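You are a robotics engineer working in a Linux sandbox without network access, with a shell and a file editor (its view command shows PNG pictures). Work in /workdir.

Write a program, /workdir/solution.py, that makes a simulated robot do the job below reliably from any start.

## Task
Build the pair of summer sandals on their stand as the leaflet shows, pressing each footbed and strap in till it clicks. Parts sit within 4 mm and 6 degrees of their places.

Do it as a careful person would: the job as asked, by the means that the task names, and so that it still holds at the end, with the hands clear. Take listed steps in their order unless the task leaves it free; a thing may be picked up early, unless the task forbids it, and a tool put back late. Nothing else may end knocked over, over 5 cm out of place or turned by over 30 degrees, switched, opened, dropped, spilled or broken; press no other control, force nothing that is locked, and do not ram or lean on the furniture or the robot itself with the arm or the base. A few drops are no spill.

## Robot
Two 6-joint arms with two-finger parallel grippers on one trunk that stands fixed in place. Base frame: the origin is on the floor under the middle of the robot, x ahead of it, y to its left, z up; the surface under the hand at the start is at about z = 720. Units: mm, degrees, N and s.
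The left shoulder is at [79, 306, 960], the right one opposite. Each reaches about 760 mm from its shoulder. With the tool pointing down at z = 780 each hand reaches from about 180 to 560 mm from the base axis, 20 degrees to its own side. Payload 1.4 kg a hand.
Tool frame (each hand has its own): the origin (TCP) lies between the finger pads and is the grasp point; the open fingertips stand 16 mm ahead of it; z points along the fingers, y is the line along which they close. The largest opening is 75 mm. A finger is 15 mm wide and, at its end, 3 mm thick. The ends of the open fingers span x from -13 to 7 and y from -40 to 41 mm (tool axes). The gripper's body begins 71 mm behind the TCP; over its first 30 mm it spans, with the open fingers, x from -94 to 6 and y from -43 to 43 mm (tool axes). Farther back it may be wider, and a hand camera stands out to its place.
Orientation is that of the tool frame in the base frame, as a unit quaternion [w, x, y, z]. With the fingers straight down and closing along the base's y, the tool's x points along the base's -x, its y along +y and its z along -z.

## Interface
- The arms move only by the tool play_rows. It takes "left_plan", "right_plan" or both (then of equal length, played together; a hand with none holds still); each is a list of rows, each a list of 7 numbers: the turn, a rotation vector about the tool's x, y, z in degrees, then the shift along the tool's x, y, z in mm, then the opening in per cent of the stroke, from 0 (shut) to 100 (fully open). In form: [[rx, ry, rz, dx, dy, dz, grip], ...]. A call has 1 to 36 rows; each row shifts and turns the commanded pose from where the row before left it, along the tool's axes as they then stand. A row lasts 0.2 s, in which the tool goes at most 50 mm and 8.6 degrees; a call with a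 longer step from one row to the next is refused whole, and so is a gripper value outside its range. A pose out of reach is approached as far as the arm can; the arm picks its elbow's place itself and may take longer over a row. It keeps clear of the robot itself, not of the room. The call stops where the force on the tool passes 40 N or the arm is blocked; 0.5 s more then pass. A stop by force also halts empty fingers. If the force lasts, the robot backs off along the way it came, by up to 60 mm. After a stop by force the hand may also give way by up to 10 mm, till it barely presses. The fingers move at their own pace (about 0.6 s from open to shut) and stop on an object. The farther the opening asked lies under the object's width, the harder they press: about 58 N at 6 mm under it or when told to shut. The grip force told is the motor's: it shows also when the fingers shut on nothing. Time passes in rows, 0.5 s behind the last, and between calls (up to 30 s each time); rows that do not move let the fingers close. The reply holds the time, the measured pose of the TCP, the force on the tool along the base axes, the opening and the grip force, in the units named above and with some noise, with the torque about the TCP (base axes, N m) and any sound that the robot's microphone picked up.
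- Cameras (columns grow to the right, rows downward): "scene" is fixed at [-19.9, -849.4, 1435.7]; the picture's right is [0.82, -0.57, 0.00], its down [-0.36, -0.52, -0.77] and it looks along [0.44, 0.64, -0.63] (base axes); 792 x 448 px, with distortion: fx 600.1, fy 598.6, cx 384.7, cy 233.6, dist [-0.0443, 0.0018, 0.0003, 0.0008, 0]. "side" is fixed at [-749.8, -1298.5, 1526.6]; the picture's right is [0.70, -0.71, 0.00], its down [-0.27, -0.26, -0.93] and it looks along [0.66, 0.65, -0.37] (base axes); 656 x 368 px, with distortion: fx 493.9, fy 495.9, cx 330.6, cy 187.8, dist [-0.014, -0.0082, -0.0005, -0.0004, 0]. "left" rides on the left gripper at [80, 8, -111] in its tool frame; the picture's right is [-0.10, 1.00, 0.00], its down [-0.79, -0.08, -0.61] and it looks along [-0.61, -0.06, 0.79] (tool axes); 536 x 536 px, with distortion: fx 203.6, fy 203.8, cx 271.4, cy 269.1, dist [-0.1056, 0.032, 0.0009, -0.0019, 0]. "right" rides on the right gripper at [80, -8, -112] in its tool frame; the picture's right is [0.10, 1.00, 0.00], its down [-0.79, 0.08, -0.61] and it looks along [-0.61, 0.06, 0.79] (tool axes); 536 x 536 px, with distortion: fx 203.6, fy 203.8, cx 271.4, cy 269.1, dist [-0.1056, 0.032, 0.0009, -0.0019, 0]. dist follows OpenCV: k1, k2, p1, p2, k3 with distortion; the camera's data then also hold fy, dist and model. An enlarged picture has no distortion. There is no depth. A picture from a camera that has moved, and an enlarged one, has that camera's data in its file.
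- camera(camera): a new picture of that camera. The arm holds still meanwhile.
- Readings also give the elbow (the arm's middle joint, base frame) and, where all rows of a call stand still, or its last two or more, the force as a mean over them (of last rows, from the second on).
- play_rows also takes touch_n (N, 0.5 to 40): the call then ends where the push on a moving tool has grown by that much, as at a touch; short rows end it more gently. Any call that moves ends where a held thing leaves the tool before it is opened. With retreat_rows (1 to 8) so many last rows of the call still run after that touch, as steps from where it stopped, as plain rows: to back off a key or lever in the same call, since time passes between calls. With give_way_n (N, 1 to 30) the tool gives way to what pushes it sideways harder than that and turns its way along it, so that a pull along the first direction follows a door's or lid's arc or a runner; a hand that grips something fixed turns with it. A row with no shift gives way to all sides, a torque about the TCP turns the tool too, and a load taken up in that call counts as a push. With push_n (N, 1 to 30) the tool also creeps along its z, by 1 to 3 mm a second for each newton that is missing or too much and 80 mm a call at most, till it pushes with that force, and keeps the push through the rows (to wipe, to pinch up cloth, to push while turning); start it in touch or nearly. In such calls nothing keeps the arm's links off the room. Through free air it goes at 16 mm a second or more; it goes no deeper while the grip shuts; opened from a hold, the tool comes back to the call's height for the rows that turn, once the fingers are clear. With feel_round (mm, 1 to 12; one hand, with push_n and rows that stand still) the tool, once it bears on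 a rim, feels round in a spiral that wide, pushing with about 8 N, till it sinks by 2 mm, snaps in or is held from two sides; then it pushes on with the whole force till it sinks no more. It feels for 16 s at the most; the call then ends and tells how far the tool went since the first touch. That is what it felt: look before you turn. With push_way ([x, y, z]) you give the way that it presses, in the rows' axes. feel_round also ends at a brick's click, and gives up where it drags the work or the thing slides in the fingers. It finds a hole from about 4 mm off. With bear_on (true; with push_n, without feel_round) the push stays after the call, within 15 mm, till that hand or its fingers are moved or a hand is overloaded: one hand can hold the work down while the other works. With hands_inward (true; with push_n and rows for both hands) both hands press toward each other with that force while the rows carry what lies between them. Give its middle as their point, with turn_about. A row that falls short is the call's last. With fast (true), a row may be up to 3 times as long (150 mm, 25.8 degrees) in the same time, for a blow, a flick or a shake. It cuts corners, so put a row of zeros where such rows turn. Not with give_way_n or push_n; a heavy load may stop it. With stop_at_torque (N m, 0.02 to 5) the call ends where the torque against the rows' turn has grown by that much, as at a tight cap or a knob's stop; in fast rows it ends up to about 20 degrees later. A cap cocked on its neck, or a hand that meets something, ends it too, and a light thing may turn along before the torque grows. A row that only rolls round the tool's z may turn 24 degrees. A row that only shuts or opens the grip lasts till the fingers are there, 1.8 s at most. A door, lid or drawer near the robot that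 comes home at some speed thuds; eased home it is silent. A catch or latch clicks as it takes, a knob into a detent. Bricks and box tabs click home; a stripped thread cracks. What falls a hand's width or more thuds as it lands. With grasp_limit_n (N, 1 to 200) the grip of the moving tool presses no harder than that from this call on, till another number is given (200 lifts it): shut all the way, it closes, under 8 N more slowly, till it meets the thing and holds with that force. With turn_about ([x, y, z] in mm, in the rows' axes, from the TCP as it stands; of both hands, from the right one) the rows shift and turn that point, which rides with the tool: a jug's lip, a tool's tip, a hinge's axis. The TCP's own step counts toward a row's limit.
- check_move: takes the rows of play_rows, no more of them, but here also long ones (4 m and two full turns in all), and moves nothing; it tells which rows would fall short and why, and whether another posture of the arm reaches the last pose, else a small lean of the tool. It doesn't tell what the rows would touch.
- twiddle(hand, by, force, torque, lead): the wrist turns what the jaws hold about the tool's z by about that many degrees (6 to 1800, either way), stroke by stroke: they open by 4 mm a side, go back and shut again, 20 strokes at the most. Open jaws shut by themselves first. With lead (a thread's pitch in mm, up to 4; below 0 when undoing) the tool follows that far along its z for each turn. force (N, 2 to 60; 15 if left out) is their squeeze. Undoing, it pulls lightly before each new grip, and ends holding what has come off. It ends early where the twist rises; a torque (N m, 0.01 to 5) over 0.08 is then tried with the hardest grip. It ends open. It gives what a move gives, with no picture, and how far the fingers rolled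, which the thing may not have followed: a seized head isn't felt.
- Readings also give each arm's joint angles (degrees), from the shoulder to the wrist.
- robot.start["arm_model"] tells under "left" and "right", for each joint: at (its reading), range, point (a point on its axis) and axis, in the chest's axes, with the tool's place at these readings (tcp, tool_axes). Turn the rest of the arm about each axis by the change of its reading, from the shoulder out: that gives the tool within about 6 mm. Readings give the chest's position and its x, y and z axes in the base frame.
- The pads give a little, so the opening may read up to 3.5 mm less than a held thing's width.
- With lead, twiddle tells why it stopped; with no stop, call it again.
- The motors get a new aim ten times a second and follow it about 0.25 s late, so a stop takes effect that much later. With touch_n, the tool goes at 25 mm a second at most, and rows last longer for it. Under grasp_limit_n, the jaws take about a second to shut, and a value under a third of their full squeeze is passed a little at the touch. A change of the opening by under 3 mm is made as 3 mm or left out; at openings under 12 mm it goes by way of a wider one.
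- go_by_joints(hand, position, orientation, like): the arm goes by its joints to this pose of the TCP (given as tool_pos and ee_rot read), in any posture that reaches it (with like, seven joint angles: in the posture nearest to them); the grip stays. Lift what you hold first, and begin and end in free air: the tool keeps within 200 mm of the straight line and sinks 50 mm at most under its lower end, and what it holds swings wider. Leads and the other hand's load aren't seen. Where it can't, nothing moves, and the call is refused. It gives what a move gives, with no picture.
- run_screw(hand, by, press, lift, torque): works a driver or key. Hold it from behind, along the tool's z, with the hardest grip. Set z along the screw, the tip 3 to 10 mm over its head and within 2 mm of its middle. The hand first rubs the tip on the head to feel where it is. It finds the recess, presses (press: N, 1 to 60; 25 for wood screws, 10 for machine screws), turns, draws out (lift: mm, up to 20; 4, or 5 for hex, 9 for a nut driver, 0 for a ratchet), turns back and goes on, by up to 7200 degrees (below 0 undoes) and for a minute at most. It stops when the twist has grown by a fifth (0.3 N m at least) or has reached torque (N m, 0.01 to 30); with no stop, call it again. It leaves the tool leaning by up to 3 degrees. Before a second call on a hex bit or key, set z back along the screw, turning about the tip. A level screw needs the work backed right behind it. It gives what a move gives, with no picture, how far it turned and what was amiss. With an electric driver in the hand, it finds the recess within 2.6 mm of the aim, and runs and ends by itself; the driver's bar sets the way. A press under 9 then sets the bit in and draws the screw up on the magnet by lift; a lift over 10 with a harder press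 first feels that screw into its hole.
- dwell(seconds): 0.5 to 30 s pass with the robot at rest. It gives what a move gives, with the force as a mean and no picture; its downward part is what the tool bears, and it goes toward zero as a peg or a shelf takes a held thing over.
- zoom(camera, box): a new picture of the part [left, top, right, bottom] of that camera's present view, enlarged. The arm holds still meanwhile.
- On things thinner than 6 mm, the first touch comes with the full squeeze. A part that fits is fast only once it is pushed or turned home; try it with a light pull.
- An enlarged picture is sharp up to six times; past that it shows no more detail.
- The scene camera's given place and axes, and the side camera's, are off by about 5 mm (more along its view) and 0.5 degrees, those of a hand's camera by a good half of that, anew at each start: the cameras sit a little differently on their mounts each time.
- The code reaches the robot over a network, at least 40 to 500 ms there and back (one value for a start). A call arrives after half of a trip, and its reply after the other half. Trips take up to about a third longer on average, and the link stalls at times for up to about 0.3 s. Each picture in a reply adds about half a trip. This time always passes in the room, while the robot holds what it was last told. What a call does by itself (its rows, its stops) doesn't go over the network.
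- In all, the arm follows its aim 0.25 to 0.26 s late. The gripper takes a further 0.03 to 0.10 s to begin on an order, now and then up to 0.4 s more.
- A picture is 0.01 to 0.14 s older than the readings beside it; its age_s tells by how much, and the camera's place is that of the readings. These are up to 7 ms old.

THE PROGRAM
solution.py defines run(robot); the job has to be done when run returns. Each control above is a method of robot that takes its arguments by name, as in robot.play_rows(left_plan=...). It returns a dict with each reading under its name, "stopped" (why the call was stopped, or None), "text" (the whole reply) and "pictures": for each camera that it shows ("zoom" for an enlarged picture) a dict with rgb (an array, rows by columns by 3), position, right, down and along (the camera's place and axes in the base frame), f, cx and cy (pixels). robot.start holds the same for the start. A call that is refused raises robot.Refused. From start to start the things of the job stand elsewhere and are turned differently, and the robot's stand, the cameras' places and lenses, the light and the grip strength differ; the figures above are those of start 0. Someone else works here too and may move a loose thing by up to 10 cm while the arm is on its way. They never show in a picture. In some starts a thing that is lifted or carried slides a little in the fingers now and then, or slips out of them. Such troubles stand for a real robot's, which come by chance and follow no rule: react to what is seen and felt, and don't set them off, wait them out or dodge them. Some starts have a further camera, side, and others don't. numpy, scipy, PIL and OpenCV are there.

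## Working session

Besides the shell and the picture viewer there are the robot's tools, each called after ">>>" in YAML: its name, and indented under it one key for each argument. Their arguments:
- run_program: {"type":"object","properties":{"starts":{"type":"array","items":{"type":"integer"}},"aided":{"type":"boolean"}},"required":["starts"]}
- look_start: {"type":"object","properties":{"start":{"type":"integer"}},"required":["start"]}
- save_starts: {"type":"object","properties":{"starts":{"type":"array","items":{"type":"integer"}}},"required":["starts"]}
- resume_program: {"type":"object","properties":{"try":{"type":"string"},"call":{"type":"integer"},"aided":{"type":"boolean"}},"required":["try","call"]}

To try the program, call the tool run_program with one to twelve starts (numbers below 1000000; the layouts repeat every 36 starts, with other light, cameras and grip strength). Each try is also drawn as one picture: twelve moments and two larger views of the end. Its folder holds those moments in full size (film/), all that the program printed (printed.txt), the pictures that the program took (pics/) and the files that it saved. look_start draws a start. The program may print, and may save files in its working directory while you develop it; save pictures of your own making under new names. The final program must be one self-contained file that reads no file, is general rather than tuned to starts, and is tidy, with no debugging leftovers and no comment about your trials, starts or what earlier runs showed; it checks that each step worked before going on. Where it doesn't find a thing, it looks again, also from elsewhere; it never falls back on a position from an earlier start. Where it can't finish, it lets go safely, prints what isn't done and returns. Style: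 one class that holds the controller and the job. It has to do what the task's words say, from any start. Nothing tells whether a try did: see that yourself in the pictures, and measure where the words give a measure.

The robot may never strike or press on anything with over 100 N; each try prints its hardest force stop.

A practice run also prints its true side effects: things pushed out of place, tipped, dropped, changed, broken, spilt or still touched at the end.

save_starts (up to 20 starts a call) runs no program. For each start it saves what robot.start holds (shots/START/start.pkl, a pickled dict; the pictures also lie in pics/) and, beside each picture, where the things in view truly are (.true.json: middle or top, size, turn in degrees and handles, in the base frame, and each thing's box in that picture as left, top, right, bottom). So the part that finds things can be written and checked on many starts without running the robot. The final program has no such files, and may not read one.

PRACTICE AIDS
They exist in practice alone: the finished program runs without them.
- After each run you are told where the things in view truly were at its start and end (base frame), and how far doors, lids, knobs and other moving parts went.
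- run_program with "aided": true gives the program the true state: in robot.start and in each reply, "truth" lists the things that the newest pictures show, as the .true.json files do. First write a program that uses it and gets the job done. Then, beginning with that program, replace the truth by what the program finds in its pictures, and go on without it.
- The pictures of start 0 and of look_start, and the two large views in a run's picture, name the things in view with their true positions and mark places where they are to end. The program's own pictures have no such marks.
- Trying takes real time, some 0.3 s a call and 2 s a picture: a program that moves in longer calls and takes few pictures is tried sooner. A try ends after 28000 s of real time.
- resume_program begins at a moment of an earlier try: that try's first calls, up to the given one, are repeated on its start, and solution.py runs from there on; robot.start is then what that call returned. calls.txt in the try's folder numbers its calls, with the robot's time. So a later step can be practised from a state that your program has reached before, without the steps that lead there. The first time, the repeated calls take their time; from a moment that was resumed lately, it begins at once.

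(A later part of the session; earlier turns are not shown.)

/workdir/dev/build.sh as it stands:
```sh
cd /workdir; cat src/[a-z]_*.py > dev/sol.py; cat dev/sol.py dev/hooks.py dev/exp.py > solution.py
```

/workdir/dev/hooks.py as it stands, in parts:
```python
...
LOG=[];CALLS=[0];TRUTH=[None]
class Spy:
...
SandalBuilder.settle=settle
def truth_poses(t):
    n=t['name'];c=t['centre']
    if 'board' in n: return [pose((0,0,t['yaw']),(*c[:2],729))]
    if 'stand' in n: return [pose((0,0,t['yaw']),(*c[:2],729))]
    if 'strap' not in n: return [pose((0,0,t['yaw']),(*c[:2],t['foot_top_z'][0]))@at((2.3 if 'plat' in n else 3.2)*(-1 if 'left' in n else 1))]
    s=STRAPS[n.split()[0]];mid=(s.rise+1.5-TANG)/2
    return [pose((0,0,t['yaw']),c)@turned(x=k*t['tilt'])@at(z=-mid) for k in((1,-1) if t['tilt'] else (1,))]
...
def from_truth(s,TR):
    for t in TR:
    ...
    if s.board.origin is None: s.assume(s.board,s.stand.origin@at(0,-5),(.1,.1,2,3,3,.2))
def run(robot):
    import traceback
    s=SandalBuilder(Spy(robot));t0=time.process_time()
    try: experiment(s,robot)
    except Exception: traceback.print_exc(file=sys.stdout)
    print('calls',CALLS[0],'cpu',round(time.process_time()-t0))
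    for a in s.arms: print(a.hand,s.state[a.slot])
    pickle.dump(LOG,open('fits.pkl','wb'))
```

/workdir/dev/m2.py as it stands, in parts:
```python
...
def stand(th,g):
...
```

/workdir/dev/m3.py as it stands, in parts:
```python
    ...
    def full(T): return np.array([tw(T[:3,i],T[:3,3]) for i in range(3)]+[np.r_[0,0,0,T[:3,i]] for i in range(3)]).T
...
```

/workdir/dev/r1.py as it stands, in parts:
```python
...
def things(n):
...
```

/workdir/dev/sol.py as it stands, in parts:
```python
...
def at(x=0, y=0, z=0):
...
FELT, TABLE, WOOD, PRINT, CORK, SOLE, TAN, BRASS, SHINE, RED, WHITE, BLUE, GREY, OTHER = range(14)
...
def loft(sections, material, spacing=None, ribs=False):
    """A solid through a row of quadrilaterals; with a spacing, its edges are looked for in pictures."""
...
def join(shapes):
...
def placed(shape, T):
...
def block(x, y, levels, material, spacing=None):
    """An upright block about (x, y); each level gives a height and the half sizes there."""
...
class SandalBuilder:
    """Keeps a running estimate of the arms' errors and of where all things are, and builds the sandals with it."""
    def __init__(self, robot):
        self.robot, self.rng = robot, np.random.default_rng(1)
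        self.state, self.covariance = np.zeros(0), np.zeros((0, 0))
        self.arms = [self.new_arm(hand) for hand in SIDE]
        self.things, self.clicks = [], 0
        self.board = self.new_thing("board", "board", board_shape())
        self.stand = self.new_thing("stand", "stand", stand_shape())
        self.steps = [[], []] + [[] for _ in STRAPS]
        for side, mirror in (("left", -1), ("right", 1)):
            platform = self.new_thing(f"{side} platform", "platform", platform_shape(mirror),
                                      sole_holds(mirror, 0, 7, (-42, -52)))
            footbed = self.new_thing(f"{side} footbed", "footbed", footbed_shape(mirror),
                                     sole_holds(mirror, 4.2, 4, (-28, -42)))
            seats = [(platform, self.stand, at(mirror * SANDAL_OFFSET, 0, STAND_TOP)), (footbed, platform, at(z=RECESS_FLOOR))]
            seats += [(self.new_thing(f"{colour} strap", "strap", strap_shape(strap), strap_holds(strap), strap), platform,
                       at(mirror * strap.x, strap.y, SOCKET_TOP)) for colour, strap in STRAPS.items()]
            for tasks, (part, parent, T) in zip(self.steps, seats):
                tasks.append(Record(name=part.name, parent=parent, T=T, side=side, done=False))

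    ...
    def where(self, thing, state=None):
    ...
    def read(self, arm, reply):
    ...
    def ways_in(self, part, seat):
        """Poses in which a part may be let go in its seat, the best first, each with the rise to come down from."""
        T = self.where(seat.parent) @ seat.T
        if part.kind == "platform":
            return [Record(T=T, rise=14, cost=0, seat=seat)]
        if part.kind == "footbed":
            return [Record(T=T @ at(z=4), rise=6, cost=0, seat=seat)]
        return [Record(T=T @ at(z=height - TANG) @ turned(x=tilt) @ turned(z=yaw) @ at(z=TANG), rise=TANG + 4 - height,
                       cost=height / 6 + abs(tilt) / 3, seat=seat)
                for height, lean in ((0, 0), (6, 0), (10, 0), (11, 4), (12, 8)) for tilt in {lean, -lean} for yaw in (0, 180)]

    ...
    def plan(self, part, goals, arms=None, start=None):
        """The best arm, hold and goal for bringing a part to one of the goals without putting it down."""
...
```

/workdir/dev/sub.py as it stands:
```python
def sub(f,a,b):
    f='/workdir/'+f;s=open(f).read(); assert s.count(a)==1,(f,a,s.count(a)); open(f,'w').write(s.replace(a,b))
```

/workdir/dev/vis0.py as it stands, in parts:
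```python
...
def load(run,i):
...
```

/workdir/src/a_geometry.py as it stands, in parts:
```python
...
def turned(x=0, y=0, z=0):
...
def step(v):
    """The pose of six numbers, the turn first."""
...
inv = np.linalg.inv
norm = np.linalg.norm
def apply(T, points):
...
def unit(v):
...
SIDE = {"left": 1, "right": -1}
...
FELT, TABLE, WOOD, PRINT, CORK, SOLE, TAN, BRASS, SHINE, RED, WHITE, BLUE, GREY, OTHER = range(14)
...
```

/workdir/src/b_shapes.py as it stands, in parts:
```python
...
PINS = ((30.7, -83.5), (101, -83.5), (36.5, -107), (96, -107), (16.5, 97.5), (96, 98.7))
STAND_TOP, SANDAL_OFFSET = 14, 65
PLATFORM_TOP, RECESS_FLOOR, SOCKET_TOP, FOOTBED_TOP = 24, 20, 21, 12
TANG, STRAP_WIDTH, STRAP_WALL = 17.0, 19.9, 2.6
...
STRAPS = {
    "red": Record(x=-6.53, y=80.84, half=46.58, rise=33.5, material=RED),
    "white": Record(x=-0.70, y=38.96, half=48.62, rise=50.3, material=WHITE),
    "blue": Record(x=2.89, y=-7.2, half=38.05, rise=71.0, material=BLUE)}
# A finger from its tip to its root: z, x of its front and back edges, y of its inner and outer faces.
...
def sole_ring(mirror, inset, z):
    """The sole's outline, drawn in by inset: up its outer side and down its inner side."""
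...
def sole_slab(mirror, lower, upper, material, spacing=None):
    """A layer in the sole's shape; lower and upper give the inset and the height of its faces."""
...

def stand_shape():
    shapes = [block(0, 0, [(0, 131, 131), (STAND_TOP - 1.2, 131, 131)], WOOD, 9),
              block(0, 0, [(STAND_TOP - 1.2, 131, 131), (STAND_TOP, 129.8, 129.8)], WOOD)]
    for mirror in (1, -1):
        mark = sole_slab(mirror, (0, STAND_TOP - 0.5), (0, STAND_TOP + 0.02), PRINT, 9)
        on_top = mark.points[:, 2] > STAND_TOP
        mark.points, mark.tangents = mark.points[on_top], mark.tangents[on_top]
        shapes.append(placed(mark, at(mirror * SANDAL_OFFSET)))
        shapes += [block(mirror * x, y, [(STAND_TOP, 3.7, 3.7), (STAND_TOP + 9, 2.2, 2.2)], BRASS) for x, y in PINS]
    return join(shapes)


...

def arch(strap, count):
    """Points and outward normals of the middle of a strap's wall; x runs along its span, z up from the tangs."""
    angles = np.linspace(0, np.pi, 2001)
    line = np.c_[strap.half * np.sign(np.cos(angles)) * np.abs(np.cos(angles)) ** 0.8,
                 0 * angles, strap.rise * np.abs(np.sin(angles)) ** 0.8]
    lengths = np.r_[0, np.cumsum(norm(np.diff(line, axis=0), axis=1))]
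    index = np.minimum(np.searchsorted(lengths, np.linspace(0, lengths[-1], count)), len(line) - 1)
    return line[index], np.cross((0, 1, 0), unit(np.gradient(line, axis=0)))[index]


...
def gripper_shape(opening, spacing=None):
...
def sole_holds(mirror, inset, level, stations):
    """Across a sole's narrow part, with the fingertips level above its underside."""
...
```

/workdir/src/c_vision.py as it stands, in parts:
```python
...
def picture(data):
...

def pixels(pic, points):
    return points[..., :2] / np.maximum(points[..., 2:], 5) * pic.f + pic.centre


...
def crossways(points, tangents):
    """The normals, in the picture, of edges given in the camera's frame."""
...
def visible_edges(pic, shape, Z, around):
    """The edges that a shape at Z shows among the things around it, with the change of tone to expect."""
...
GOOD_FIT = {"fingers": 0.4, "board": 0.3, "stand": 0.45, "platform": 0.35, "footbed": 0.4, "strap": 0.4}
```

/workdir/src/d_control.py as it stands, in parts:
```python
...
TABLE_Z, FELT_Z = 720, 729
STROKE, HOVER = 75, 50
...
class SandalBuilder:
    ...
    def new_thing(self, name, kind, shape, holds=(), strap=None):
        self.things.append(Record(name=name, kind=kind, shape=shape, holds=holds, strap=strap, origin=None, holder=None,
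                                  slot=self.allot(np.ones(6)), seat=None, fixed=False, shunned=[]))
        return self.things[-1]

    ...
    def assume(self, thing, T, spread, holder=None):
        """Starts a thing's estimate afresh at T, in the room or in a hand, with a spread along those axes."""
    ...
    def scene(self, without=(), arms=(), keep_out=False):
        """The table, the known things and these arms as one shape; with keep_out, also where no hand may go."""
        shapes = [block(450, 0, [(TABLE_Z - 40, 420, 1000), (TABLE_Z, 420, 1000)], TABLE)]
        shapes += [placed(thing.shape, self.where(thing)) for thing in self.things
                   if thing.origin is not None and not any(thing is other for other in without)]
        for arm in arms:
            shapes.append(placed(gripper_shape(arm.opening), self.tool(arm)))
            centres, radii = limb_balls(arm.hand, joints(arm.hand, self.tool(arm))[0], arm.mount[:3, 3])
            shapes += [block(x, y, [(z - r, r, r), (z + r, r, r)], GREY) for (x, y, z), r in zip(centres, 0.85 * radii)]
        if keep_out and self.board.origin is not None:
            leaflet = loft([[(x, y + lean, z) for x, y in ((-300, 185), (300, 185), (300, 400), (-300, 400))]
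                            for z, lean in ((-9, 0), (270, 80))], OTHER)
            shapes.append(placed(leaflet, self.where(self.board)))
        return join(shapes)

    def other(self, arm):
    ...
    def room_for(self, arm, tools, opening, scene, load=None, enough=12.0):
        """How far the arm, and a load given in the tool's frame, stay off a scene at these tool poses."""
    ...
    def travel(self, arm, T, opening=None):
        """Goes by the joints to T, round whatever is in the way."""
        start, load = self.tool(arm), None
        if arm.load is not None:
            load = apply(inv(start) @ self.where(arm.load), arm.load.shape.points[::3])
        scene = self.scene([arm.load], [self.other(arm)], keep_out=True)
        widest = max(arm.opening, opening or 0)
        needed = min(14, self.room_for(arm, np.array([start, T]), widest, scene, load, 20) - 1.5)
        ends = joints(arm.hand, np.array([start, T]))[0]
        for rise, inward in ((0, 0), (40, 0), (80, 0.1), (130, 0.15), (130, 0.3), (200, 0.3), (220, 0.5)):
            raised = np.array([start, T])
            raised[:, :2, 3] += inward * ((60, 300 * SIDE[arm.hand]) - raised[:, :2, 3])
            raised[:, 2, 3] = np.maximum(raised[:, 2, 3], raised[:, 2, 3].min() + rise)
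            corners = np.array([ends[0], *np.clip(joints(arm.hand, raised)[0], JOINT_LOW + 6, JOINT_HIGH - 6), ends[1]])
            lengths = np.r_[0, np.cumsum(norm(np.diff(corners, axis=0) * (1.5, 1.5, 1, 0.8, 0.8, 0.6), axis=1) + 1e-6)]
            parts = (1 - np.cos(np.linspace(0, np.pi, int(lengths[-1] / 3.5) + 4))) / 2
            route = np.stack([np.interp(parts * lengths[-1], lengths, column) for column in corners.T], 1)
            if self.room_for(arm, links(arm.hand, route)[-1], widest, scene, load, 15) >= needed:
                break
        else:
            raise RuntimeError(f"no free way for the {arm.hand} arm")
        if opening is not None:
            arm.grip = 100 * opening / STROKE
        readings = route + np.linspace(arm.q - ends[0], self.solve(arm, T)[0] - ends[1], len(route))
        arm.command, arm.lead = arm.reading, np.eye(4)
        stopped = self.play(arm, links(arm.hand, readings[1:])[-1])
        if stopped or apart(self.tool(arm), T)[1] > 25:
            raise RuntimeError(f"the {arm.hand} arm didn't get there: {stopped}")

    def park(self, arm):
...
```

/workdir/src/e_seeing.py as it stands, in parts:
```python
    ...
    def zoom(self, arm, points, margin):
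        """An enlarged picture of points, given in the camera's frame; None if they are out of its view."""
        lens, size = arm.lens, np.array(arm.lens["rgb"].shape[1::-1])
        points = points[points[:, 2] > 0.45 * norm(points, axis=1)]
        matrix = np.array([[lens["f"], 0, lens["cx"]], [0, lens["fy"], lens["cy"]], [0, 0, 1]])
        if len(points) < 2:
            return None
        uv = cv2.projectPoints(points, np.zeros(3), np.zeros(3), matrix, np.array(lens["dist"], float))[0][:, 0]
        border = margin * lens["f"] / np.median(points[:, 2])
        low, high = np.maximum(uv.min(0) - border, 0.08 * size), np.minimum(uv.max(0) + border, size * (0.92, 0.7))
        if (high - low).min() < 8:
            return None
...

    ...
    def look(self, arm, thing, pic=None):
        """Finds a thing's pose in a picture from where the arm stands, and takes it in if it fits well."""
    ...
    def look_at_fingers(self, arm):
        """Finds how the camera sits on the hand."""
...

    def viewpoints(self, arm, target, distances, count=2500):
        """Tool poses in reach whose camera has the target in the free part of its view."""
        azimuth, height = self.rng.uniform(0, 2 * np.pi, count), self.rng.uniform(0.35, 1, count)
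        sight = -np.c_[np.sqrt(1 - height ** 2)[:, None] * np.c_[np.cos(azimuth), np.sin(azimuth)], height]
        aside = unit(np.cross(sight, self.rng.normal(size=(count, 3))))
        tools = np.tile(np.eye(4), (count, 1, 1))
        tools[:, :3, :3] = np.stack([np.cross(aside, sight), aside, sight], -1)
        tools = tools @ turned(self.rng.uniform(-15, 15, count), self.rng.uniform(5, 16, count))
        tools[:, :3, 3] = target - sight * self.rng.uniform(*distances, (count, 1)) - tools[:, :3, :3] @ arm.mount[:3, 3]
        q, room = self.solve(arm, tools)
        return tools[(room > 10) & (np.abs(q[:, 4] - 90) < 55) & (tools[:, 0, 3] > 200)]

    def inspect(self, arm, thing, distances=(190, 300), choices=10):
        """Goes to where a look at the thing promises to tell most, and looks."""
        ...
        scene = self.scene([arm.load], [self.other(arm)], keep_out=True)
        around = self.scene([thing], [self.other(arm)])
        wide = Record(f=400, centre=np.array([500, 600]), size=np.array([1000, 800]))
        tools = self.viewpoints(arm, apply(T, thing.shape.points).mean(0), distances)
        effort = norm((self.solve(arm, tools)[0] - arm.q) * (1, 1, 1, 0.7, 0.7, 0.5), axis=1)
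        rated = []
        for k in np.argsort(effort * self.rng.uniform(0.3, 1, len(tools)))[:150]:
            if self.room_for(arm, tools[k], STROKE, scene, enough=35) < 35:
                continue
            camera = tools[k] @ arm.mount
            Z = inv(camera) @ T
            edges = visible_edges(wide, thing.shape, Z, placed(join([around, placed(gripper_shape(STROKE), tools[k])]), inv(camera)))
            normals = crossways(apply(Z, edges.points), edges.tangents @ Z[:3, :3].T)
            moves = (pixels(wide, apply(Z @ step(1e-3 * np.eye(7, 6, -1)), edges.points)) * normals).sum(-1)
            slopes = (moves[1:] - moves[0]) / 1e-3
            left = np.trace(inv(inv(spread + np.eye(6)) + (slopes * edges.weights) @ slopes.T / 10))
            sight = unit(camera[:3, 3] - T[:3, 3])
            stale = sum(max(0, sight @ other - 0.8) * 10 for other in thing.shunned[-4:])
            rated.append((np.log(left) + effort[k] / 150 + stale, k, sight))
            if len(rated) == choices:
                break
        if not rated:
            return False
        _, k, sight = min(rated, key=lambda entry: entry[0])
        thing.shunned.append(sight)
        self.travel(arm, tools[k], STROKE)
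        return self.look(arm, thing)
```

```bash
cd /workdir/dev; python3 - <<'EOF'
from sub import sub
f='src/b_shapes.py'
s=open('/workdir/'+f).read()
a=s.index('def stand_shape');b=s.index('def arch(')
s=s[:a]+'''def top_edges(shape):
    """The shape with only the edges on its top to be looked for."""
    on_top = shape.points[:, 2] > shape.corners[..., 2].max() - 0.01
    return Record(**{**vars(shape), "points": shape.points[on_top], "tangents": shape.tangents[on_top]})


def stand_shape():
    shapes = [block(0, 0, [(0, 131, 131), (STAND_TOP - 1.2, 131, 131)], WOOD, 9),
              block(0, 0, [(STAND_TOP - 1.2, 131, 131), (STAND_TOP, 129.8, 129.8)], WOOD)]
    for mirror in (1, -1):
        mark = top_edges(sole_slab(mirror, (0, STAND_TOP - 0.5), (0, STAND_TOP + 0.02), PRINT, 9))
        shapes.append(placed(mark, at(mirror * SANDAL_OFFSET)))
        shapes += [block(mirror * x, y, [(STAND_TOP, 3.7, 3.7), (STAND_TOP + 9, 2.2, 2.2)], BRASS) for x, y in PINS]
    return join(shapes)


def socket_shape():
    """A brass socket; what is looked for is the shiny ring round its mouth, but for the rounded corners."""
    shapes = [block(0, 0, [(2, 5, 10.9), (SOCKET_TOP - 0.4, 5, 10.9)], BRASS)]
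    for a, b, top, material in ((5, 10.9, SOCKET_TOP, SHINE), (3.7, 9.65, SOCKET_TOP + 0.02, BRASS)):
        shapes.append(top_edges(block(0, 0, [(SOCKET_TOP - 0.4, a, b), (top, a, b)], material, 5)))
    return join(shapes)


def platform_shape(mirror):
    rim = np.stack([sole_ring(mirror, *corner) for corner in
                    ((-0.2, RECESS_FLOOR), (-0.2, PLATFORM_TOP), (1.4, PLATFORM_TOP), (3.3, RECESS_FLOOR))], 1)
    shapes = [sole_slab(mirror, (-0.2, 0), (-0.2, 4.7), SOLE, 7),
              sole_slab(mirror, (-0.2, 4.7), (-0.2, RECESS_FLOOR), CORK),
              top_edges(loft(np.concatenate([rim, rim[:1]]), CORK, 7))]
    return join(shapes + [placed(socket_shape(), at(mirror * strap.x + end * strap.half, strap.y))
                          for strap in STRAPS.values() for end in (1, -1)])


def footbed_shape(mirror):
    return join([sole_slab(mirror, (FOOTBED_INSET + 1.3, 0), (FOOTBED_INSET, 1.3), TAN, 5),
                 sole_slab(mirror, (FOOTBED_INSET, 1.3), (FOOTBED_INSET, 10.2), TAN),
                 sole_slab(mirror, (FOOTBED_INSET, 10.2), (FOOTBED_INSET + 1.8, FOOTBED_TOP), TAN, 5)])


'''+s[b:]
open('/workdir/'+f,'w').write(s)
sub(f,'PLATFORM_TOP, RECESS_FLOOR, SOCKET_TOP, FOOTBED_TOP = 24, 20, 21, 12','PLATFORM_TOP, RECESS_FLOOR, SOCKET_TOP, SOCKET_FLOOR = 24, 20, 20.2, 6\nFOOTBED_TOP, FOOTBED_INSET = 12, 4')
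sub(f,'x=-6.53, y=80.84, half=46.58','x=-6.55, y=81.15, half=46.75');sub(f,'x=-0.70, y=38.96, half=48.62','x=-0.75, y=38.95, half=48.75');sub(f,'x=2.89, y=-7.2, half=38.05','x=2.9, y=-7.3, half=38.15')
sub('src/d_control.py','at(mirror * strap.x, strap.y, SOCKET_TOP)','at(mirror * strap.x, strap.y, SOCKET_FLOOR + TANG)')
sub('src/d_control.py','sole_holds(mirror, 4.2, 4','sole_holds(mirror, FOOTBED_INSET, 4')
sub('src/g_job.py','''rise=TANG + 4 - height,''','''rise=SOCKET_TOP - SOCKET_FLOOR + 4 - height,''')
sub('src/g_job.py','((0, 0), (6, 0), (10, 0), (11, 4), (12, 8))','((2, 0), (6, 0), (9, 0), (9, 4), (10, 8))')
EOF
sh build.sh
cat > off.py <<'EOF'
import sys,pickle,time,numpy as np
sys.path.insert(0,'/workdir');import tab
exec(open('/workdir/dev/sol.py').read())
h=open('/workdir/dev/hooks.py').read();exec(h[h.index('def truth_poses'):h.index('def run(')])
np.set_printoptions(precision=1,suppress=True,linewidth=170)
def builder(n,alt=0):
    s=SandalBuilder(Record(start=pickle.load(open('/workdir/shots/%d/start.pkl'%n,'rb')),Refused=KeyError))
    from_truth(s,[t for t in tab.things(n)])
    for t in s.things:
        if len(getattr(t,'alts',[]))>1: t.origin=t.alts[alt]
    return s
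EOF
cat > p1.py <<'EOF'
from off import *
for n in map(int,sys.argv[1:]):
  s=builder(n);out=[];t0=time.time()
  for tasks in s.steps:
    parts=[p for p in s.things if p.name in [o.name for o in tasks] and p.origin is not None]
    for p in parts:
        res=[]
        for T in p.alts:
            for o in tasks:
                if o.name==p.name:
                    pl=s.plan(p,s.ways_in(p,o),start=T);res.append('%s%.0f'%(pl.arm.hand[0],pl.cost) if pl else '--')
        out.append(p.name[0]+p.kind[0]+('' if len(p.alts)==1 else '~')+':'+','.join(res))
    for p,o in zip(parts,tasks): p.origin=s.where(o.parent)@o.T
  print(n,s.stand.origin[:2,3].round(),' '.join(out),'%.0fs'%(time.time()-t0),flush=True)
EOF
python3 -c "
import sys;sys.path.insert(0,'/workdir');import tab;print(type(tab.things(0)))" | tail -1
(OMP_NUM_THREADS=1 python3 p1.py $(seq 0 17) > /tmp/p1a & OMP_NUM_THREADS=1 python3 p1.py $(seq 18 35) > /tmp/p1b; wait); cat /tmp/p1a /tmp/p1b
```

```text
<class 'list'>Traceback (most recent call last):
  File "/workdir/dev/p1.py", line 3, in <module>
    s=builder(n);out=[];t0=time.time()
  File "/workdir/dev/off.py", line 8, in builder
    from_truth(s,[t for t in tab.things(n)])
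    ~~~~~~~~~~^^^^^^^^^^^^^^^^^^^^^^^^^^^^^^
  File "<string>", line 15, in from_truth
ValueError: matmul: Input operand 0 does not have enough dimensions (has 0, gufunc core with signature (n?,k),(k,m?)->(n?,m?) requires 1)
Traceback (most recent call last):
  File "/workdir/dev/p1.py", line 3, in <module>
    s=builder(n);out=[];t0=time.time()
  File "/workdir/dev/off.py", line 8, in builder
    from_truth(s,[t for t in tab.things(n)])
    ~~~~~~~~~~^^^^^^^^^^^^^^^^^^^^^^^^^^^^^^
  File "<string>", line 15, in from_truth
ValueError: matmul: Input operand 0 does not have enough dimensions (has 0, gufunc core with signature (n?,k),(k,m?)->(n?,m?) requires 1)
```

```bash
cd /workdir; cat tab.py | head -30; ls shots/0 shots/0/pics
```

```text
import json,glob,numpy as np,sys
def things(s):
    th={}
    for f in sorted(glob.glob(f'shots/{s}/pics/*.true.json')):
        for t in json.load(open(f))['things']:
            th[(t['name'],tuple(t['centre']))]=t
    return [th[k] for k in sorted(th)]
if __name__=='__main__':
  for s in range(36):
    T=things(s)
    st=[t for t in T if t['name']=='sandal stand'][0]
    out=[]
    for t in T:
        n=''.join(w[0] for w in t['name'].split())
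        if n in('fs','tfb','l'): 
            if n=='l': out.append('leaflet(%d,%d,y%d)'%(t['centre'][0],t['centre'][1],t['yaw']))
            continue
        out.append('%s(%d,%d,y%d%s)'%(n,t['centre'][0],t['centre'][1],t['yaw'],',t%d'%t['tilt'] if t['tilt'] else ''))
    print(s,' '.join(out))
shots/0:
pics
start.pkl

shots/0/pics:
000_left.json
000_left.png
000_left.true.json
000_right.json
000_right.png
000_right.true.json
000_scene.json
000_scene.png
000_scene.true.json
000_side.json
000_side.png
000_side.true.json
```

```bash
cd /workdir; sed -i "s#glob.glob(f'shots#glob.glob(f'/workdir/shots#" tab.py; cd dev; (OMP_NUM_THREADS=1 python3 p1.py $(seq 0 17) > /tmp/p1a & OMP_NUM_THREADS=1 python3 p1.py $(seq 18 35) > /tmp/p1b; wait); cat /tmp/p1a /tmp/p1b
```

```text
0 [443. -98.] lp:l1 rp:r1 lf:r1 rf:l5 rs:l4,-- rs~:--,--,--,-- ws:r2,r2 ws~:l6,l4,l5,l3 bs:r2,r2 bs:r2,r2 1s
1 [466. -57.] lp:l1 rp:r1 lf:-- rf:l4 rs~:r8,r8,r7,r9 rs~:--,--,l8,l7 ws~:r5,r8,r10,r12 ws~:l5,l4,l7,l4 bs:l2,r3 bs:r3,r2 3s
2 [400. -84.] lp:l1 rp:r1 lf:r1 rf:l5 rs~:r9,r13,r8,r10 rs:l3,l5 ws:l3,l9 ws~:--,--,r9,r13 bs:l2,r2 bs:r2,r2 1s
3 [510.   0.] lp:l1 rp:r1 lf:r3 rf:l3 rs~:--,--,r9,r8 rs~:l12,l10,l8,l11 ws~:l6,l4,l8,l7 ws~:r4,r6,r4,r6 bs:r5,r3 bs:l3,l5 2s
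4 [406. -12.] lp:l1 rp:r1 lf:r4 rf:l2 rs~:r7,r9,r7,r9 rs~:l9,l7,l8,l7 ws~:l7,l5,l9,l7 ws~:r5,r8,r5,r7 bs:r2,r2 bs:l2,l3 2s
5 [497.  23.] lp:-- rp:l8 lf:-- rf:l1 rs~:l9,l10,l12,l13 rs~:r3,r6,r8,r8 ws~:r16,r9,r10,r11 ws~:--,--,l5,l7 bs:l4,r2 bs:l4,l2 3s
6 [467. -36.] lp:l1 rp:r1 lf:-- rf:l3 rs:l4,l9 rs~:r9,--,--,-- ws~:l7,l4,l6,l4 ws~:r7,r9,r6,r9 bs:l2,r4 bs:r4,r2 2s
7 [504.   2.] lp:l1 rp:r1 lf:r3 rf:l4 rs:l8,-- rs~:r15,--,r7,r9 ws:l4,-- ws~:r4,r6,r4,r7 bs:l5,r3 bs:l3,l5 2s
8 [548. -51.] lp:l3 rp:r1 lf:-- rf:l5 rs~:l7,l8,l10,l10 rs~:r8,r9,--,-- ws~:l4,l4,--,-- ws~:r4,r6,r4,r7 bs:r8,r3 bs:r5,r5 3s
9 [ 351. -109.] lp:l1 rp:r1 lf:r1 rf:l6 rs~:r9,r10,r12,-- rs~:l7,l7,--,-- ws:l3,r4 ws~:r10,--,r8,-- bs:r2,r2 bs:r2,r2 2s
10 [495. -15.] lp:l1 rp:r1 lf:r2 rf:-- rs:l7,-- rs~:--,--,--,-- ws~:r5,r7,r4,r7 ws~:l6,l4,l7,l4 bs:r5,r2 bs:l3,r4 1s
11 [521. -94.] lp:l4 rp:r1 lf:r2 rf:l9 rs:l14,-- rs~:--,--,--,-- ws~:l4,l4,--,-- ws~:r5,r7,r9,-- bs:r4,r3 bs:r4,r3 2s
12 [408. -92.] lp:l1 rp:r1 lf:r1 rf:l4 rs~:r8,r9,r9,r10 rs:l3,l8 ws~:r7,r10,r8,r12 ws~:l5,l4,l7,l5 bs:r2,r2 bs:l2,r2 2s
13 [497. -71.] lp:l2 rp:r1 lf:r2 rf:l5 rs~:r8,r11,r11,r8 rs~:l8,l7,--,-- ws~:l7,l6,l6,l7 ws~:r5,r8,--,-- bs:r4,r2 bs:l3,r4 3s
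14 [415. -90.] lp:l1 rp:r1 lf:r1 rf:l4 rs~:r8,r10,r8,r10 rs:l3,l8 ws~:l7,l5,l6,l4 ws~:r9,r13,r10,r13 bs:r2,r2 bs:l2,r2 2s
15 [466. -53.] lp:l1 rp:r1 lf:r2 rf:l4 rs~:r7,r9,r9,r9 rs:l5,l12 ws~:r5,r8,r7,r10 ws:l4,-- bs:r4,r2 bs:l2,r4 2s
16 [460. -52.] lp:l1 rp:r1 lf:r1 rf:l3 rs~:r7,r10,r8,r8 rs:l4,l9 ws~:l7,l7,l6,l4 ws~:r6,r10,r6,r7 bs:r3,r2 bs:l2,r3 2s
17 [387. -98.] lp:l1 rp:r1 lf:r1 rf:-- rs~:r10,--,r9,r10 rs:l3,l5 ws:l3,l9 ws~:r9,--,--,-- bs:r2,r2 bs:l2,r2 1s
18 [401.  -2.] lp:l1 rp:r1 lf:r1 rf:l1 rs:l2,l3 rs~:r8,r8,r7,r9 ws~:r7,r11,r5,r7 ws~:l10,l7,l7,l5 bs:l2,l3 bs:r3,r2 2s
19 [397. -68.] lp:l1 rp:r1 lf:r1 rf:l3 rs:l3,l5 rs~:r9,r12,r9,r12 ws~:l7,l5,l6,l4 ws~:r7,r10,r8,r12 bs:l2,r2 bs:r2,r2 2s
20 [ 380. -121.] lp:l1 rp:r1 lf:r1 rf:l5 rs~:--,--,r9,r10 rs~:l7,l7,l7,l7 ws~:l6,l4,--,-- ws~:r10,--,r8,r14 bs:r2,r2 bs:r2,r2 3s
21 [ 460. -100.] lp:l1 rp:r1 lf:r1 rf:l6 rs~:l9,--,l7,l7 rs~:r11,r16,r10,r8 ws~:--,l10,l5,l4 ws~:r7,r11,r10,-- bs:r2,r2 bs:r2,r3 3s
22 [ 428. -101.] lp:-- rp:-- lf:-- rf:-- rs:l2,l2 rs~:--,--,r14,r8 ws~:l8,l8,l7,l7 ws~:--,r11,r12,r8 bs:r3,r2 bs:r2,r2 2s
23 [457. -78.] lp:l1 rp:r1 lf:r1 rf:l5 rs~:r9,r13,r11,r11 rs:l4,l13 ws~:r6,r9,r8,r11 ws~:l5,l4,--,l9 bs:l2,r3 bs:r2,r2 2s
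24 [427. -25.] lp:l1 rp:r1 lf:r1 rf:l2 rs~:r7,r9,r7,r8 rs:l3,l4 ws~:l8,l5,l7,l4 ws~:r6,r8,r5,r8 bs:l2,l3 bs:r3,r2 2s
25 [460.   0.] lp:l1 rp:r1 lf:r2 rf:l2 rs~:l8,l7,l8,l7 rs~:r7,r8,r7,r8 ws~:l7,l7,l8,l6 ws~:r6,r7,r5,r7 bs:r3,r2 bs:l2,l3 3s
26 [ 468. -118.] lp:l2 rp:r1 lf:r1 rf:l7 rs:l7,-- rs~:--,--,--,-- ws~:l6,l4,l4,l4 ws~:r9,r12,r8,r11 bs:r2,r3 bs:r2,r2 2s
27 [510.   0.] lp:l1 rp:r1 lf:-- rf:l3 rs~:l8,l7,--,-- rs~:r7,r8,r10,r7 ws~:l7,l6,--,l9 ws~:r4,r6,r4,r6 bs:r5,r3 bs:l3,l5 3s
28 [410. -50.] lp:-- rp:r1 lf:r1 rf:l3 rs~:l7,l7,--,-- rs~:r7,r10,--,-- ws~:r8,r10,--,-- ws~:l8,l5,l8,l4 bs:r2,r2 bs:l2,r3 2s
29 [472. -96.] lp:l2 rp:r1 lf:r1 rf:-- rs~:r10,r8,r17,-- rs~:--,--,l8,l8 ws~:r6,r9,r6,r9 ws:l5,r11 bs:r3,r3 bs:r2,r2 2s
30 [410.   0.] lp:-- rp:r1 lf:r2 rf:l2 rs~:l16,l11,l9,l9 rs~:r7,r8,r7,r9 ws~:l8,l6,l7,l5 ws~:--,--,r5,r8 bs:r3,r2 bs:l2,l3 2s
31 [523.  -8.] lp:l1 rp:r1 lf:r3 rf:l3 rs:l11,-- rs~:r8,r9,r14,r10 ws~:r6,r7,r4,r6 ws~:l7,l7,l6,l4 bs:r5,r3 bs:l4,l7 2s
32 [ 461. -111.] lp:l2 rp:r1 lf:r1 rf:l6 rs~:r10,r10,r14,-- rs~:l11,l11,l10,l9 ws~:l6,l6,l6,l4 ws~:r6,r9,r7,r10 bs:r2,r2 bs:r2,r3 2s
33 [526. -94.] lp:l4 rp:r1 lf:r2 rf:l8 rs:--,-- rs~:r9,r10,--,-- ws~:l5,l6,l5,l4 ws~:r6,r9,r8,r9 bs:r4,r4 bs:r4,r3 2s
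34 [ 360. -100.] lp:l1 rp:r1 lf:r1 rf:l7 rs~:r9,r10,r10,-- rs:l3,l5 ws~:l6,l4,l11,l7 ws~:--,--,r10,-- bs:r2,r2 bs:r2,r2 2s
35 [500. -47.] lp:l1 rp:r1 lf:r2 rf:l4 rs~:l7,l8,l8,l7 rs~:--,r9,r8,r13 ws~:l5,l4,--,-- ws~:r5,r7,r5,r8 bs:l3,r4 bs:r4,r3 2s
```

```bash
cd /workdir/dev; python3 - <<'EOF'
from sub import sub
f='src/e_seeing.py'
sub(f,'''    def viewpoints(self, arm, target, distances, count=2500):
        """Tool poses in reach whose camera has the target in the free part of its view."""
        azimuth, height = self.rng.uniform(0, 2 * np.pi, count), self.rng.uniform(0.35, 1, count)
''','''    def viewpoints(self, arm, target, distances, steepness=0.35, ahead=10, haste=0.7, count=2500):
        """Free tool poses in reach whose camera has the target in view; with haste the near ones tend to come first."""
        azimuth, height = self.rng.uniform(0, 2 * np.pi, count), self.rng.uniform(steepness, 1, count)
''')
sub(f,"self.rng.uniform(5, 16, count))","ahead + self.rng.uniform(-5, 5, count))")
sub(f,'''        return tools[(room > 10) & (np.abs(q[:, 4] - 90) < 55) & (tools[:, 0, 3] > 200)]
''','''        efforts = norm((q - arm.q) * (1, 1, 1, 0.7, 0.7, 0.5), axis=1)
        usable = np.nonzero((room > 10) & (np.abs(q[:, 4] - 90) < 55) & (tools[:, 0, 3] > 200))[0]
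        scene = self.scene([arm.load], [self.other(arm)], keep_out=True)
        for k in usable[np.argsort((efforts ** haste * self.rng.uniform(0.3, 1, count))[usable])][:150]:
            if self.room_for(arm, tools[k], STROKE, scene, enough=35) >= 35:
                yield tools[k], haste * efforts[k]

    def overview(self, arm, spot):
        """Goes over a spot and takes a view of the table from straight above, one pixel to the millimetre."""
        for tool, _ in self.viewpoints(arm, np.r_[spot, FELT_Z], (370, 440), 0.87, 20):
            if tool[2, 3] > FELT_Z + 190 and abs(tool[1, 1]) > 0.7:
                break
        else:
            return None
        self.travel(arm, tool, STROKE)
        camera = self.camera(arm)
        above = at(*camera[:3, 3]) @ turned(z=-90) @ turned(x=180)
        view = {"rgb": np.full((630, 1440, 3), 60, np.uint8), "f": camera[2, 3] - FELT_Z,
                "cx": 720 - camera[1, 3], "cy": 760 - camera[0, 3]}
        for left in (0.08, 0.36, 0.64):
            for top in (0.08, 0.36):
                box = np.array([left, top, left + 0.29, top + 0.29]) * len(arm.lens["rgb"])
                tile = self.robot.zoom(camera=arm.hand, box=[int(v) for v in box])["pictures"]["zoom"]
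                warp = lens_matrix(view) @ (inv(above) @ camera)[:3, :3] @ inv(lens_matrix(tile))
                cv2.warpPerspective(cv2.GaussianBlur(tile["rgb"], (0, 0), 0.8), warp, (1440, 630), view["rgb"],
                                    borderMode=cv2.BORDER_TRANSPARENT)
        return Record(**vars(picture(view)), camera=above)
''')
sub(f,'''distances=(190, 300), choices=10):''','''distances=(190, 300), choices=10, haste=1):''')
sub(f,'''        scene = self.scene([arm.load], [self.other(arm)], keep_out=True)
        around =''','''        around =''')
s=open('/workdir/'+f).read();a=s.index('        tools = self.viewpoints(arm, apply(T');
s=s[:a]+'''        rated = []
        for tool, effort in self.viewpoints(arm, apply(T, thing.shape.points).mean(0), distances, haste=haste):
            camera = tool @ arm.mount
            Z, hiding = inv(camera) @ T, join([around, placed(gripper_shape(STROKE), tool)])
            edges = visible_edges(wide, thing.shape, Z, placed(hiding, inv(camera)))
            normals = crossways(apply(Z, edges.points), edges.tangents @ Z[:3, :3].T)
            moves = (pixels(wide, apply(Z @ step(1e-3 * np.eye(7, 6, -1)), edges.points)) * normals).sum(-1)
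            slopes = (moves[1:] - moves[0]) / 1e-3
            left = np.trace(inv(inv(spread + np.eye(6)) + (slopes * edges.weights) @ slopes.T / 10))
            sight = unit(camera[:3, 3] - T[:3, 3])
            stale = sum(max(0, sight @ other - 0.8) * 10 for other in thing.sights[-4:])
            rated.append((np.log(left) + effort / 150 + stale, tool, sight))
            if len(rated) == choices:
                break
        if not rated:
            return False
        _, tool, sight = min(rated, key=lambda entry: entry[0])
        thing.sights.append(sight)
        self.travel(arm, tool, STROKE)
        return self.look(arm, thing)
'''
open('/workdir/'+f,'w').write(s)
sub('src/d_control.py','shunned=[]','sights=[]')
sub('src/c_vision.py','''def pixels(pic''','''def lens_matrix(data):
    return np.array([[data["f"], 0, data["cx"] - 0.5], [0, data.get("fy", data["f"]), data["cy"] - 0.5], [0, 0, 1]])


def pixels(pic''')
sub(f,'''        matrix = np.array([[lens["f"], 0, lens["cx"]], [0, lens["fy"], lens["cy"]], [0, 0, 1]])
''','')
sub(f,'np.zeros(3), matrix, np.array','np.zeros(3), lens_matrix(lens), np.array')
sub('src/d_control.py','''        if keep_out and self.board.origin is not None:
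''','''        if keep_out and self.board.origin is None:
            shapes += [block(450, 0, [(TABLE_Z, 300, 700), (TABLE_Z + 130, 300, 700)], OTHER),
                       block(750, 0, [(TABLE_Z, 220, 500), (TABLE_Z + 280, 140, 500)], OTHER)]
        elif keep_out:
''')
EOF
cat > exp.py <<'EOF'
def experiment(s,robot):
    OV=[]
    def ov(arm,spot,tag):
        p=s.overview(arm,spot)
        if p is None: print('no overview',arm.hand,spot);return
        cv2.imwrite('ov%d.png'%len(OV),p.data['rgb'][...,::-1]);OV.append(dict(tag=tag,hand=arm.hand,spot=spot,camera=p.camera,q=arm.q,true=s.camera(arm),opening=arm.opening,**{k:p.data[k] for k in('f','cx','cy')}))
    L,R=s.arms
    for arm in s.arms: s.look_at_fingers(arm)
    s.park(R);ov(L,(450,0),'first')
    TR=robot.start['truth']+TRUTH[0]
    t=[t for t in TR if 'stand' in t['name']][0]
    s.assume(s.stand,truth_poses(t)[0],(.1,.1,2,3,3,.2))
    for arm in s.arms:
        s.park(s.other(arm))
        for i in range(5): s.inspect(arm,s.stand,(300,420),4,0.2)
        for y in (150,450,150,450): ov(arm,(440,y*SIDE[arm.hand]),'cal');TR=TR+TRUTH[0]
    seen={}
    for t in TR: seen[t['name'],tuple(t['centre'])]=t
    s.board.origin=None
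    from_truth(s,seen.values())
    for arm in s.arms[::-1]:
        s.park(s.other(arm))
        for p in s.things:
            if len(getattr(p,'alts',[]))>1 and (p.origin[1,3]>0)==(arm is L):
                best=None
                for tries in range(2):
                    s.assume(p,p.alts[0],(5,5,5,3,3,2));_g=GOOD_FIT['strap'];GOOD_FIT['strap']=2
                    s.inspect(arm,p,(280,340));qs=[LOG[-1]['q']]
                    s.assume(p,p.alts[1],(5,5,5,3,3,2));s.look(arm,p);qs.append(LOG[-1]['q']);GOOD_FIT['strap']=_g
                    if max(qs)>.5: break
                s.assume(p,p.alts[int(np.argmax(qs))],(5,5,5,3,3,2));s.look(arm,p);s.inspect(arm,p,(280,340));p.q=max(qs)
    pickle.dump(dict(ov=OV,truth=list(seen.values()),things=[(p.name,None if p.origin is None else s.where(p),getattr(p,'q',1)) for p in s.things],state=s.state,cov=s.covariance),open('ov.pkl','wb'))
EOF
python3 - <<'EOF'
from sub import sub
sub('dev/hooks.py','''    s=SandalBuilder(Spy(robot));t0=time.process_time()
''','''    s=SandalBuilder(Spy(robot));t0=time.process_time();out=sys.stdout;sys.stdout=open('log.txt','w',buffering=1)
''')
sub('dev/hooks.py','''except Exception: traceback.print_exc(file=sys.stdout)
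''','''except Exception: traceback.print_exc(file=sys.stdout);print(traceback.format_exc()[-300:],file=out)
''')
sub('dev/hooks.py','''    pickle.dump(LOG,open('fits.pkl','wb'))
''','''    pickle.dump(LOG,open('fits.pkl','wb'));sys.stdout=out
''')
EOF
sh build.sh; df -h /workdir | tail -1; du -sh /workdir/runs
```

```text
/dev/vda        252G  2.3G   79G   3% /
705M	/workdir/runs
```

>>> run_program:
  starts: [0,34]
  aided: true

```text
start 0: the program ran to its end; ended at 135 s after 101 calls; force stops 0; side effects: none; picture: runs/014_start0/film.png
truly, at the start (base frame, mm): sandal stand middle [443.0, -98.0, 740.0], turned -91.0 degrees; left cork platform middle [476.0, 112.0, 741.0], turned -91.0 degrees; right cork platform middle [470.0, -309.0, 741.0], turned -91.0 degrees; left footbed middle [469.0, -436.0, 735.0], turned -91.0 degrees; red toe strap middle [507.0, -540.0, 740.0], turned -1.0 degrees; white middle strap middle [369.0, 314.0, 739.0], turned -6.0 degrees; blue instep strap middle [300.0, -351.0, 773.0], turned -91.0 degrees; right footbed middle [478.0, 238.0, 735.0], turned -91.0 degrees; red toe strap middle [489.0, 319.0, 755.0], turned -1.0 degrees; white middle strap middle [298.0, -478.0, 763.0], turned -91.0 degrees; blue instep strap middle [307.0, 158.0, 773.0], turned -91.0 degrees; floral shorts middle [409.0, 469.0, 754.0], its own corners (two of the hem, then the upper outer ends) [[399.0, 423.0, 721.0], [528.0, 432.0, 721.0], [528.0, 536.0, 725.0], [379.0, 562.0, 722.0]], the middle of its top edge [485.0, 489.0, 721.0], 18% lying open; teal felt board middle [438.0, -98.0, 728.0], turned -91.0 degrees
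truly, at the end (base frame, mm): sandal stand middle [443.0, -98.0, 740.0], turned -91.0 degrees; left cork platform middle [476.0, 112.0, 741.0], turned -91.0 degrees; right cork platform middle [470.0, -309.0, 741.0], turned -91.0 degrees; left footbed middle [469.0, -436.0, 735.0], turned -91.0 degrees; red toe strap middle [507.0, -540.0, 740.0], turned -1.0 degrees; white middle strap middle [369.0, 314.0, 739.0], turned -6.0 degrees; blue instep strap middle [300.0, -351.0, 773.0], turned -91.0 degrees; right footbed middle [478.0, 238.0, 735.0], turned -91.0 degrees; red toe strap middle [489.0, 319.0, 755.0], turned -1.0 degrees; white middle strap middle [298.0, -478.0, 763.0], turned -91.0 degrees; blue instep strap middle [307.0, 158.0, 773.0], turned -91.0 degrees; floral shorts middle [409.0, 469.0, 754.0], its own corners (two of the hem, then the upper outer ends) [[399.0, 423.0, 721.0], [528.0, 432.0, 721.0], [528.0, 536.0, 725.0], [379.0, 562.0, 722.0]], the middle of its top edge [485.0, 489.0, 721.0], 18% lying open

start 34: the program ran to its end; ended at 156 s after 106 calls; force stops 0; side effects: none; picture: runs/014_start34/film.png
truly, at the start (base frame, mm): sandal stand middle [360.0, -100.0, 740.0], turned -90.0 degrees; left cork platform middle [390.0, 110.0, 741.0], turned -90.0 degrees; right cork platform middle [390.0, -311.0, 741.0], turned -90.0 degrees; left footbed middle [390.0, -437.0, 735.0], turned -90.0 degrees; red toe strap middle [339.0, -599.0, 730.0], turned -60.0 degrees; white middle strap middle [255.0, 350.0, 738.0], turned -180.0 degrees; blue instep strap middle [220.0, -355.0, 773.0], turned -90.0 degrees; right footbed middle [386.0, 241.0, 735.0], turned 89.0 degrees; red toe strap middle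 [400.0, 318.0, 755.0], turned 0.0 degrees; white middle strap middle [475.0, -586.0, 730.0], turned 15.0 degrees; blue instep strap middle [220.0, 155.0, 773.0], turned -90.0 degrees; floral shorts middle [309.0, 468.0, 753.0], its own corners (two of the hem, then the upper outer ends) [[299.0, 423.0, 721.0], [428.0, 432.0, 721.0], [428.0, 536.0, 726.0], [279.0, 562.0, 722.0]], the middle of its top edge [385.0, 489.0, 721.0], 18% lying open; teal felt board middle [355.0, -100.0, 728.0], turned -90.0 degrees
truly, at the end (base frame, mm): sandal stand middle [360.0, -100.0, 740.0], turned -90.0 degrees; left cork platform middle [390.0, 110.0, 741.0], turned -90.0 degrees; right cork platform middle [390.0, -311.0, 741.0], turned -90.0 degrees; left footbed middle [390.0, -437.0, 735.0], turned -90.0 degrees; red toe strap middle [339.0, -599.0, 730.0], turned -60.0 degrees; white middle strap middle [255.0, 350.0, 738.0], turned -180.0 degrees; blue instep strap middle [220.0, -355.0, 773.0], turned -90.0 degrees; right footbed middle [386.0, 241.0, 735.0], turned 89.0 degrees; red toe strap middle [400.0, 318.0, 755.0], turned 0.0 degrees; white middle strap middle [475.0, -586.0, 730.0], turned 15.0 degrees; blue instep strap middle [220.0, 155.0, 773.0], turned -90.0 degrees; floral shorts middle [309.0, 468.0, 753.0], its own corners (two of the hem, then the upper outer ends) [[299.0, 423.0, 721.0], [428.0, 432.0, 721.0], [428.0, 536.0, 726.0], [279.0, 562.0, 722.0]], the middle of its top edge [385.0, 489.0, 721.0], 18% lying open
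```

```bash
cd /workdir; cut -c1-110 runs/014_start34/log.txt | tail -32; python3 - <<'EOF'
import cv2,numpy as np
ims=[cv2.imread('runs/014_start34/ov%d.png'%i) for i in (0,1,2,4,5,6)]
im=np.vstack([np.hstack(ims[i:i+2]) for i in (0,2,4)]);cv2.imwrite('/tmp/a.png',cv2.resize(im,None,fx=.55,fy=.55,interpolation=cv2.INTER_AREA))
EOF
```

```text
   [1] fit l:fingers q=0.68 n=74 d= [ 0.01 -0.09  0.07 -1.54 -4.88  3.08]
   [2] fit r:fingers q=0.92 n=74 d= [-0.05 -0.06  0.1   2.15 -3.55 -2.49]
   [12] fit l:stand q=0.91 n=155 d= [-0.19 -2.14  0.91 12.88 -2.38  9.17]
   [14] fit l:stand q=0.97 n=173 d= [-0.3   0.46 -0.1  -4.15  1.31 -3.65]
   [16] fit l:stand q=0.94 n=170 d= [ 0.37 -0.26 -0.02 -0.    0.97  1.7 ]
   [18] fit l:stand q=0.91 n=162 d= [ 0.27  0.18 -0.07  2.18 -0.58  0.8 ]
   [20] fit l:stand q=0.96 n=176 d= [-0.07 -0.1  -0.05  0.96  0.18  0.89]
   [51] fit r:stand q=0.92 n=169 d= [ 2.53 -1.54  0.44 10.8   2.33 -6.78]
   [53] fit r:stand q=0.92 n=171 d= [ -0.12   1.5    0.42 -15.5    0.92   8.29]
   [55] fit r:stand q=0.91 n=160 d= [ 0.07  0.14 -0.03  0.01  1.08  0.66]
   [57] fit r:stand q=0.94 n=164 d= [-0.11 -0.04 -0.12  1.52 -0.03 -0.47]
   [59] fit r:stand q=0.92 n=178 d= [ 0.13  0.02 -0.03 -0.47  1.05  0.5 ]
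   [89] fit r:red strap q=0.85 n=167 d= [-0.06  0.13  1.65  3.35 -1.08 12.46]
   [90] fit r:red strap q=0.17 n=166 d= [ 9.17  5.46 -0.52  0.34  0.15  0.39]
   [91] fit r:red strap q=0.84 n=165 d= [-0.04  0.14  1.65  3.37 -1.1  12.44]
   [93] fit r:red strap q=0.84 n=155 d= [-0.51 -0.25 -0.13 -1.15 -0.15 -1.97]
   [95] fit r:white strap q=0.88 n=185 d= [-0.63  0.39  0.34  0.93  1.77  0.77]
   [96] fit r:white strap q=0.14 n=125 d= [ -8.27  -7.53 -15.48   7.51  -0.66  11.82]
   [97] fit r:white strap q=0.87 n=187 d= [-0.69  0.39  0.39  0.15  2.24  1.48]
   [99] fit r:white strap q=0.92 n=182 d= [ 0.08 -0.18 -0.12 -0.84  0.01  0.54]
   [102] fit l:white strap q=0.78 n=155 d= [ 0.39  0.19 -0.11  8.65 -1.53  5.52]
   [103] fit l:white strap q=0.09 n=117 d= [-0.02  8.45 10.13  6.16  2.17  5.14]
   [104] fit l:white strap q=0.78 n=153 d= [ 0.34  0.23 -0.07  8.63 -1.46  5.5 ]
   [106] fit l:white strap q=0.78 n=164 d= [-0.34  0.36  0.72  4.17  0.43  0.62]
calls 106 cpu 9
left [-0.28 -0.44 -0.14  1.46  0.43 -1.34  0.25 -0.62 -0.31  2.87 -0.57  0.56  0.18 -0.01 -0.15  4.77  0.61 -4
right [-0.34  0.26  0.23  2.1   0.06  1.49 -0.35 -0.75  0.58  6.91  2.15  0.58  0.21 -0.01 -0.08  3.36  0.94  
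```

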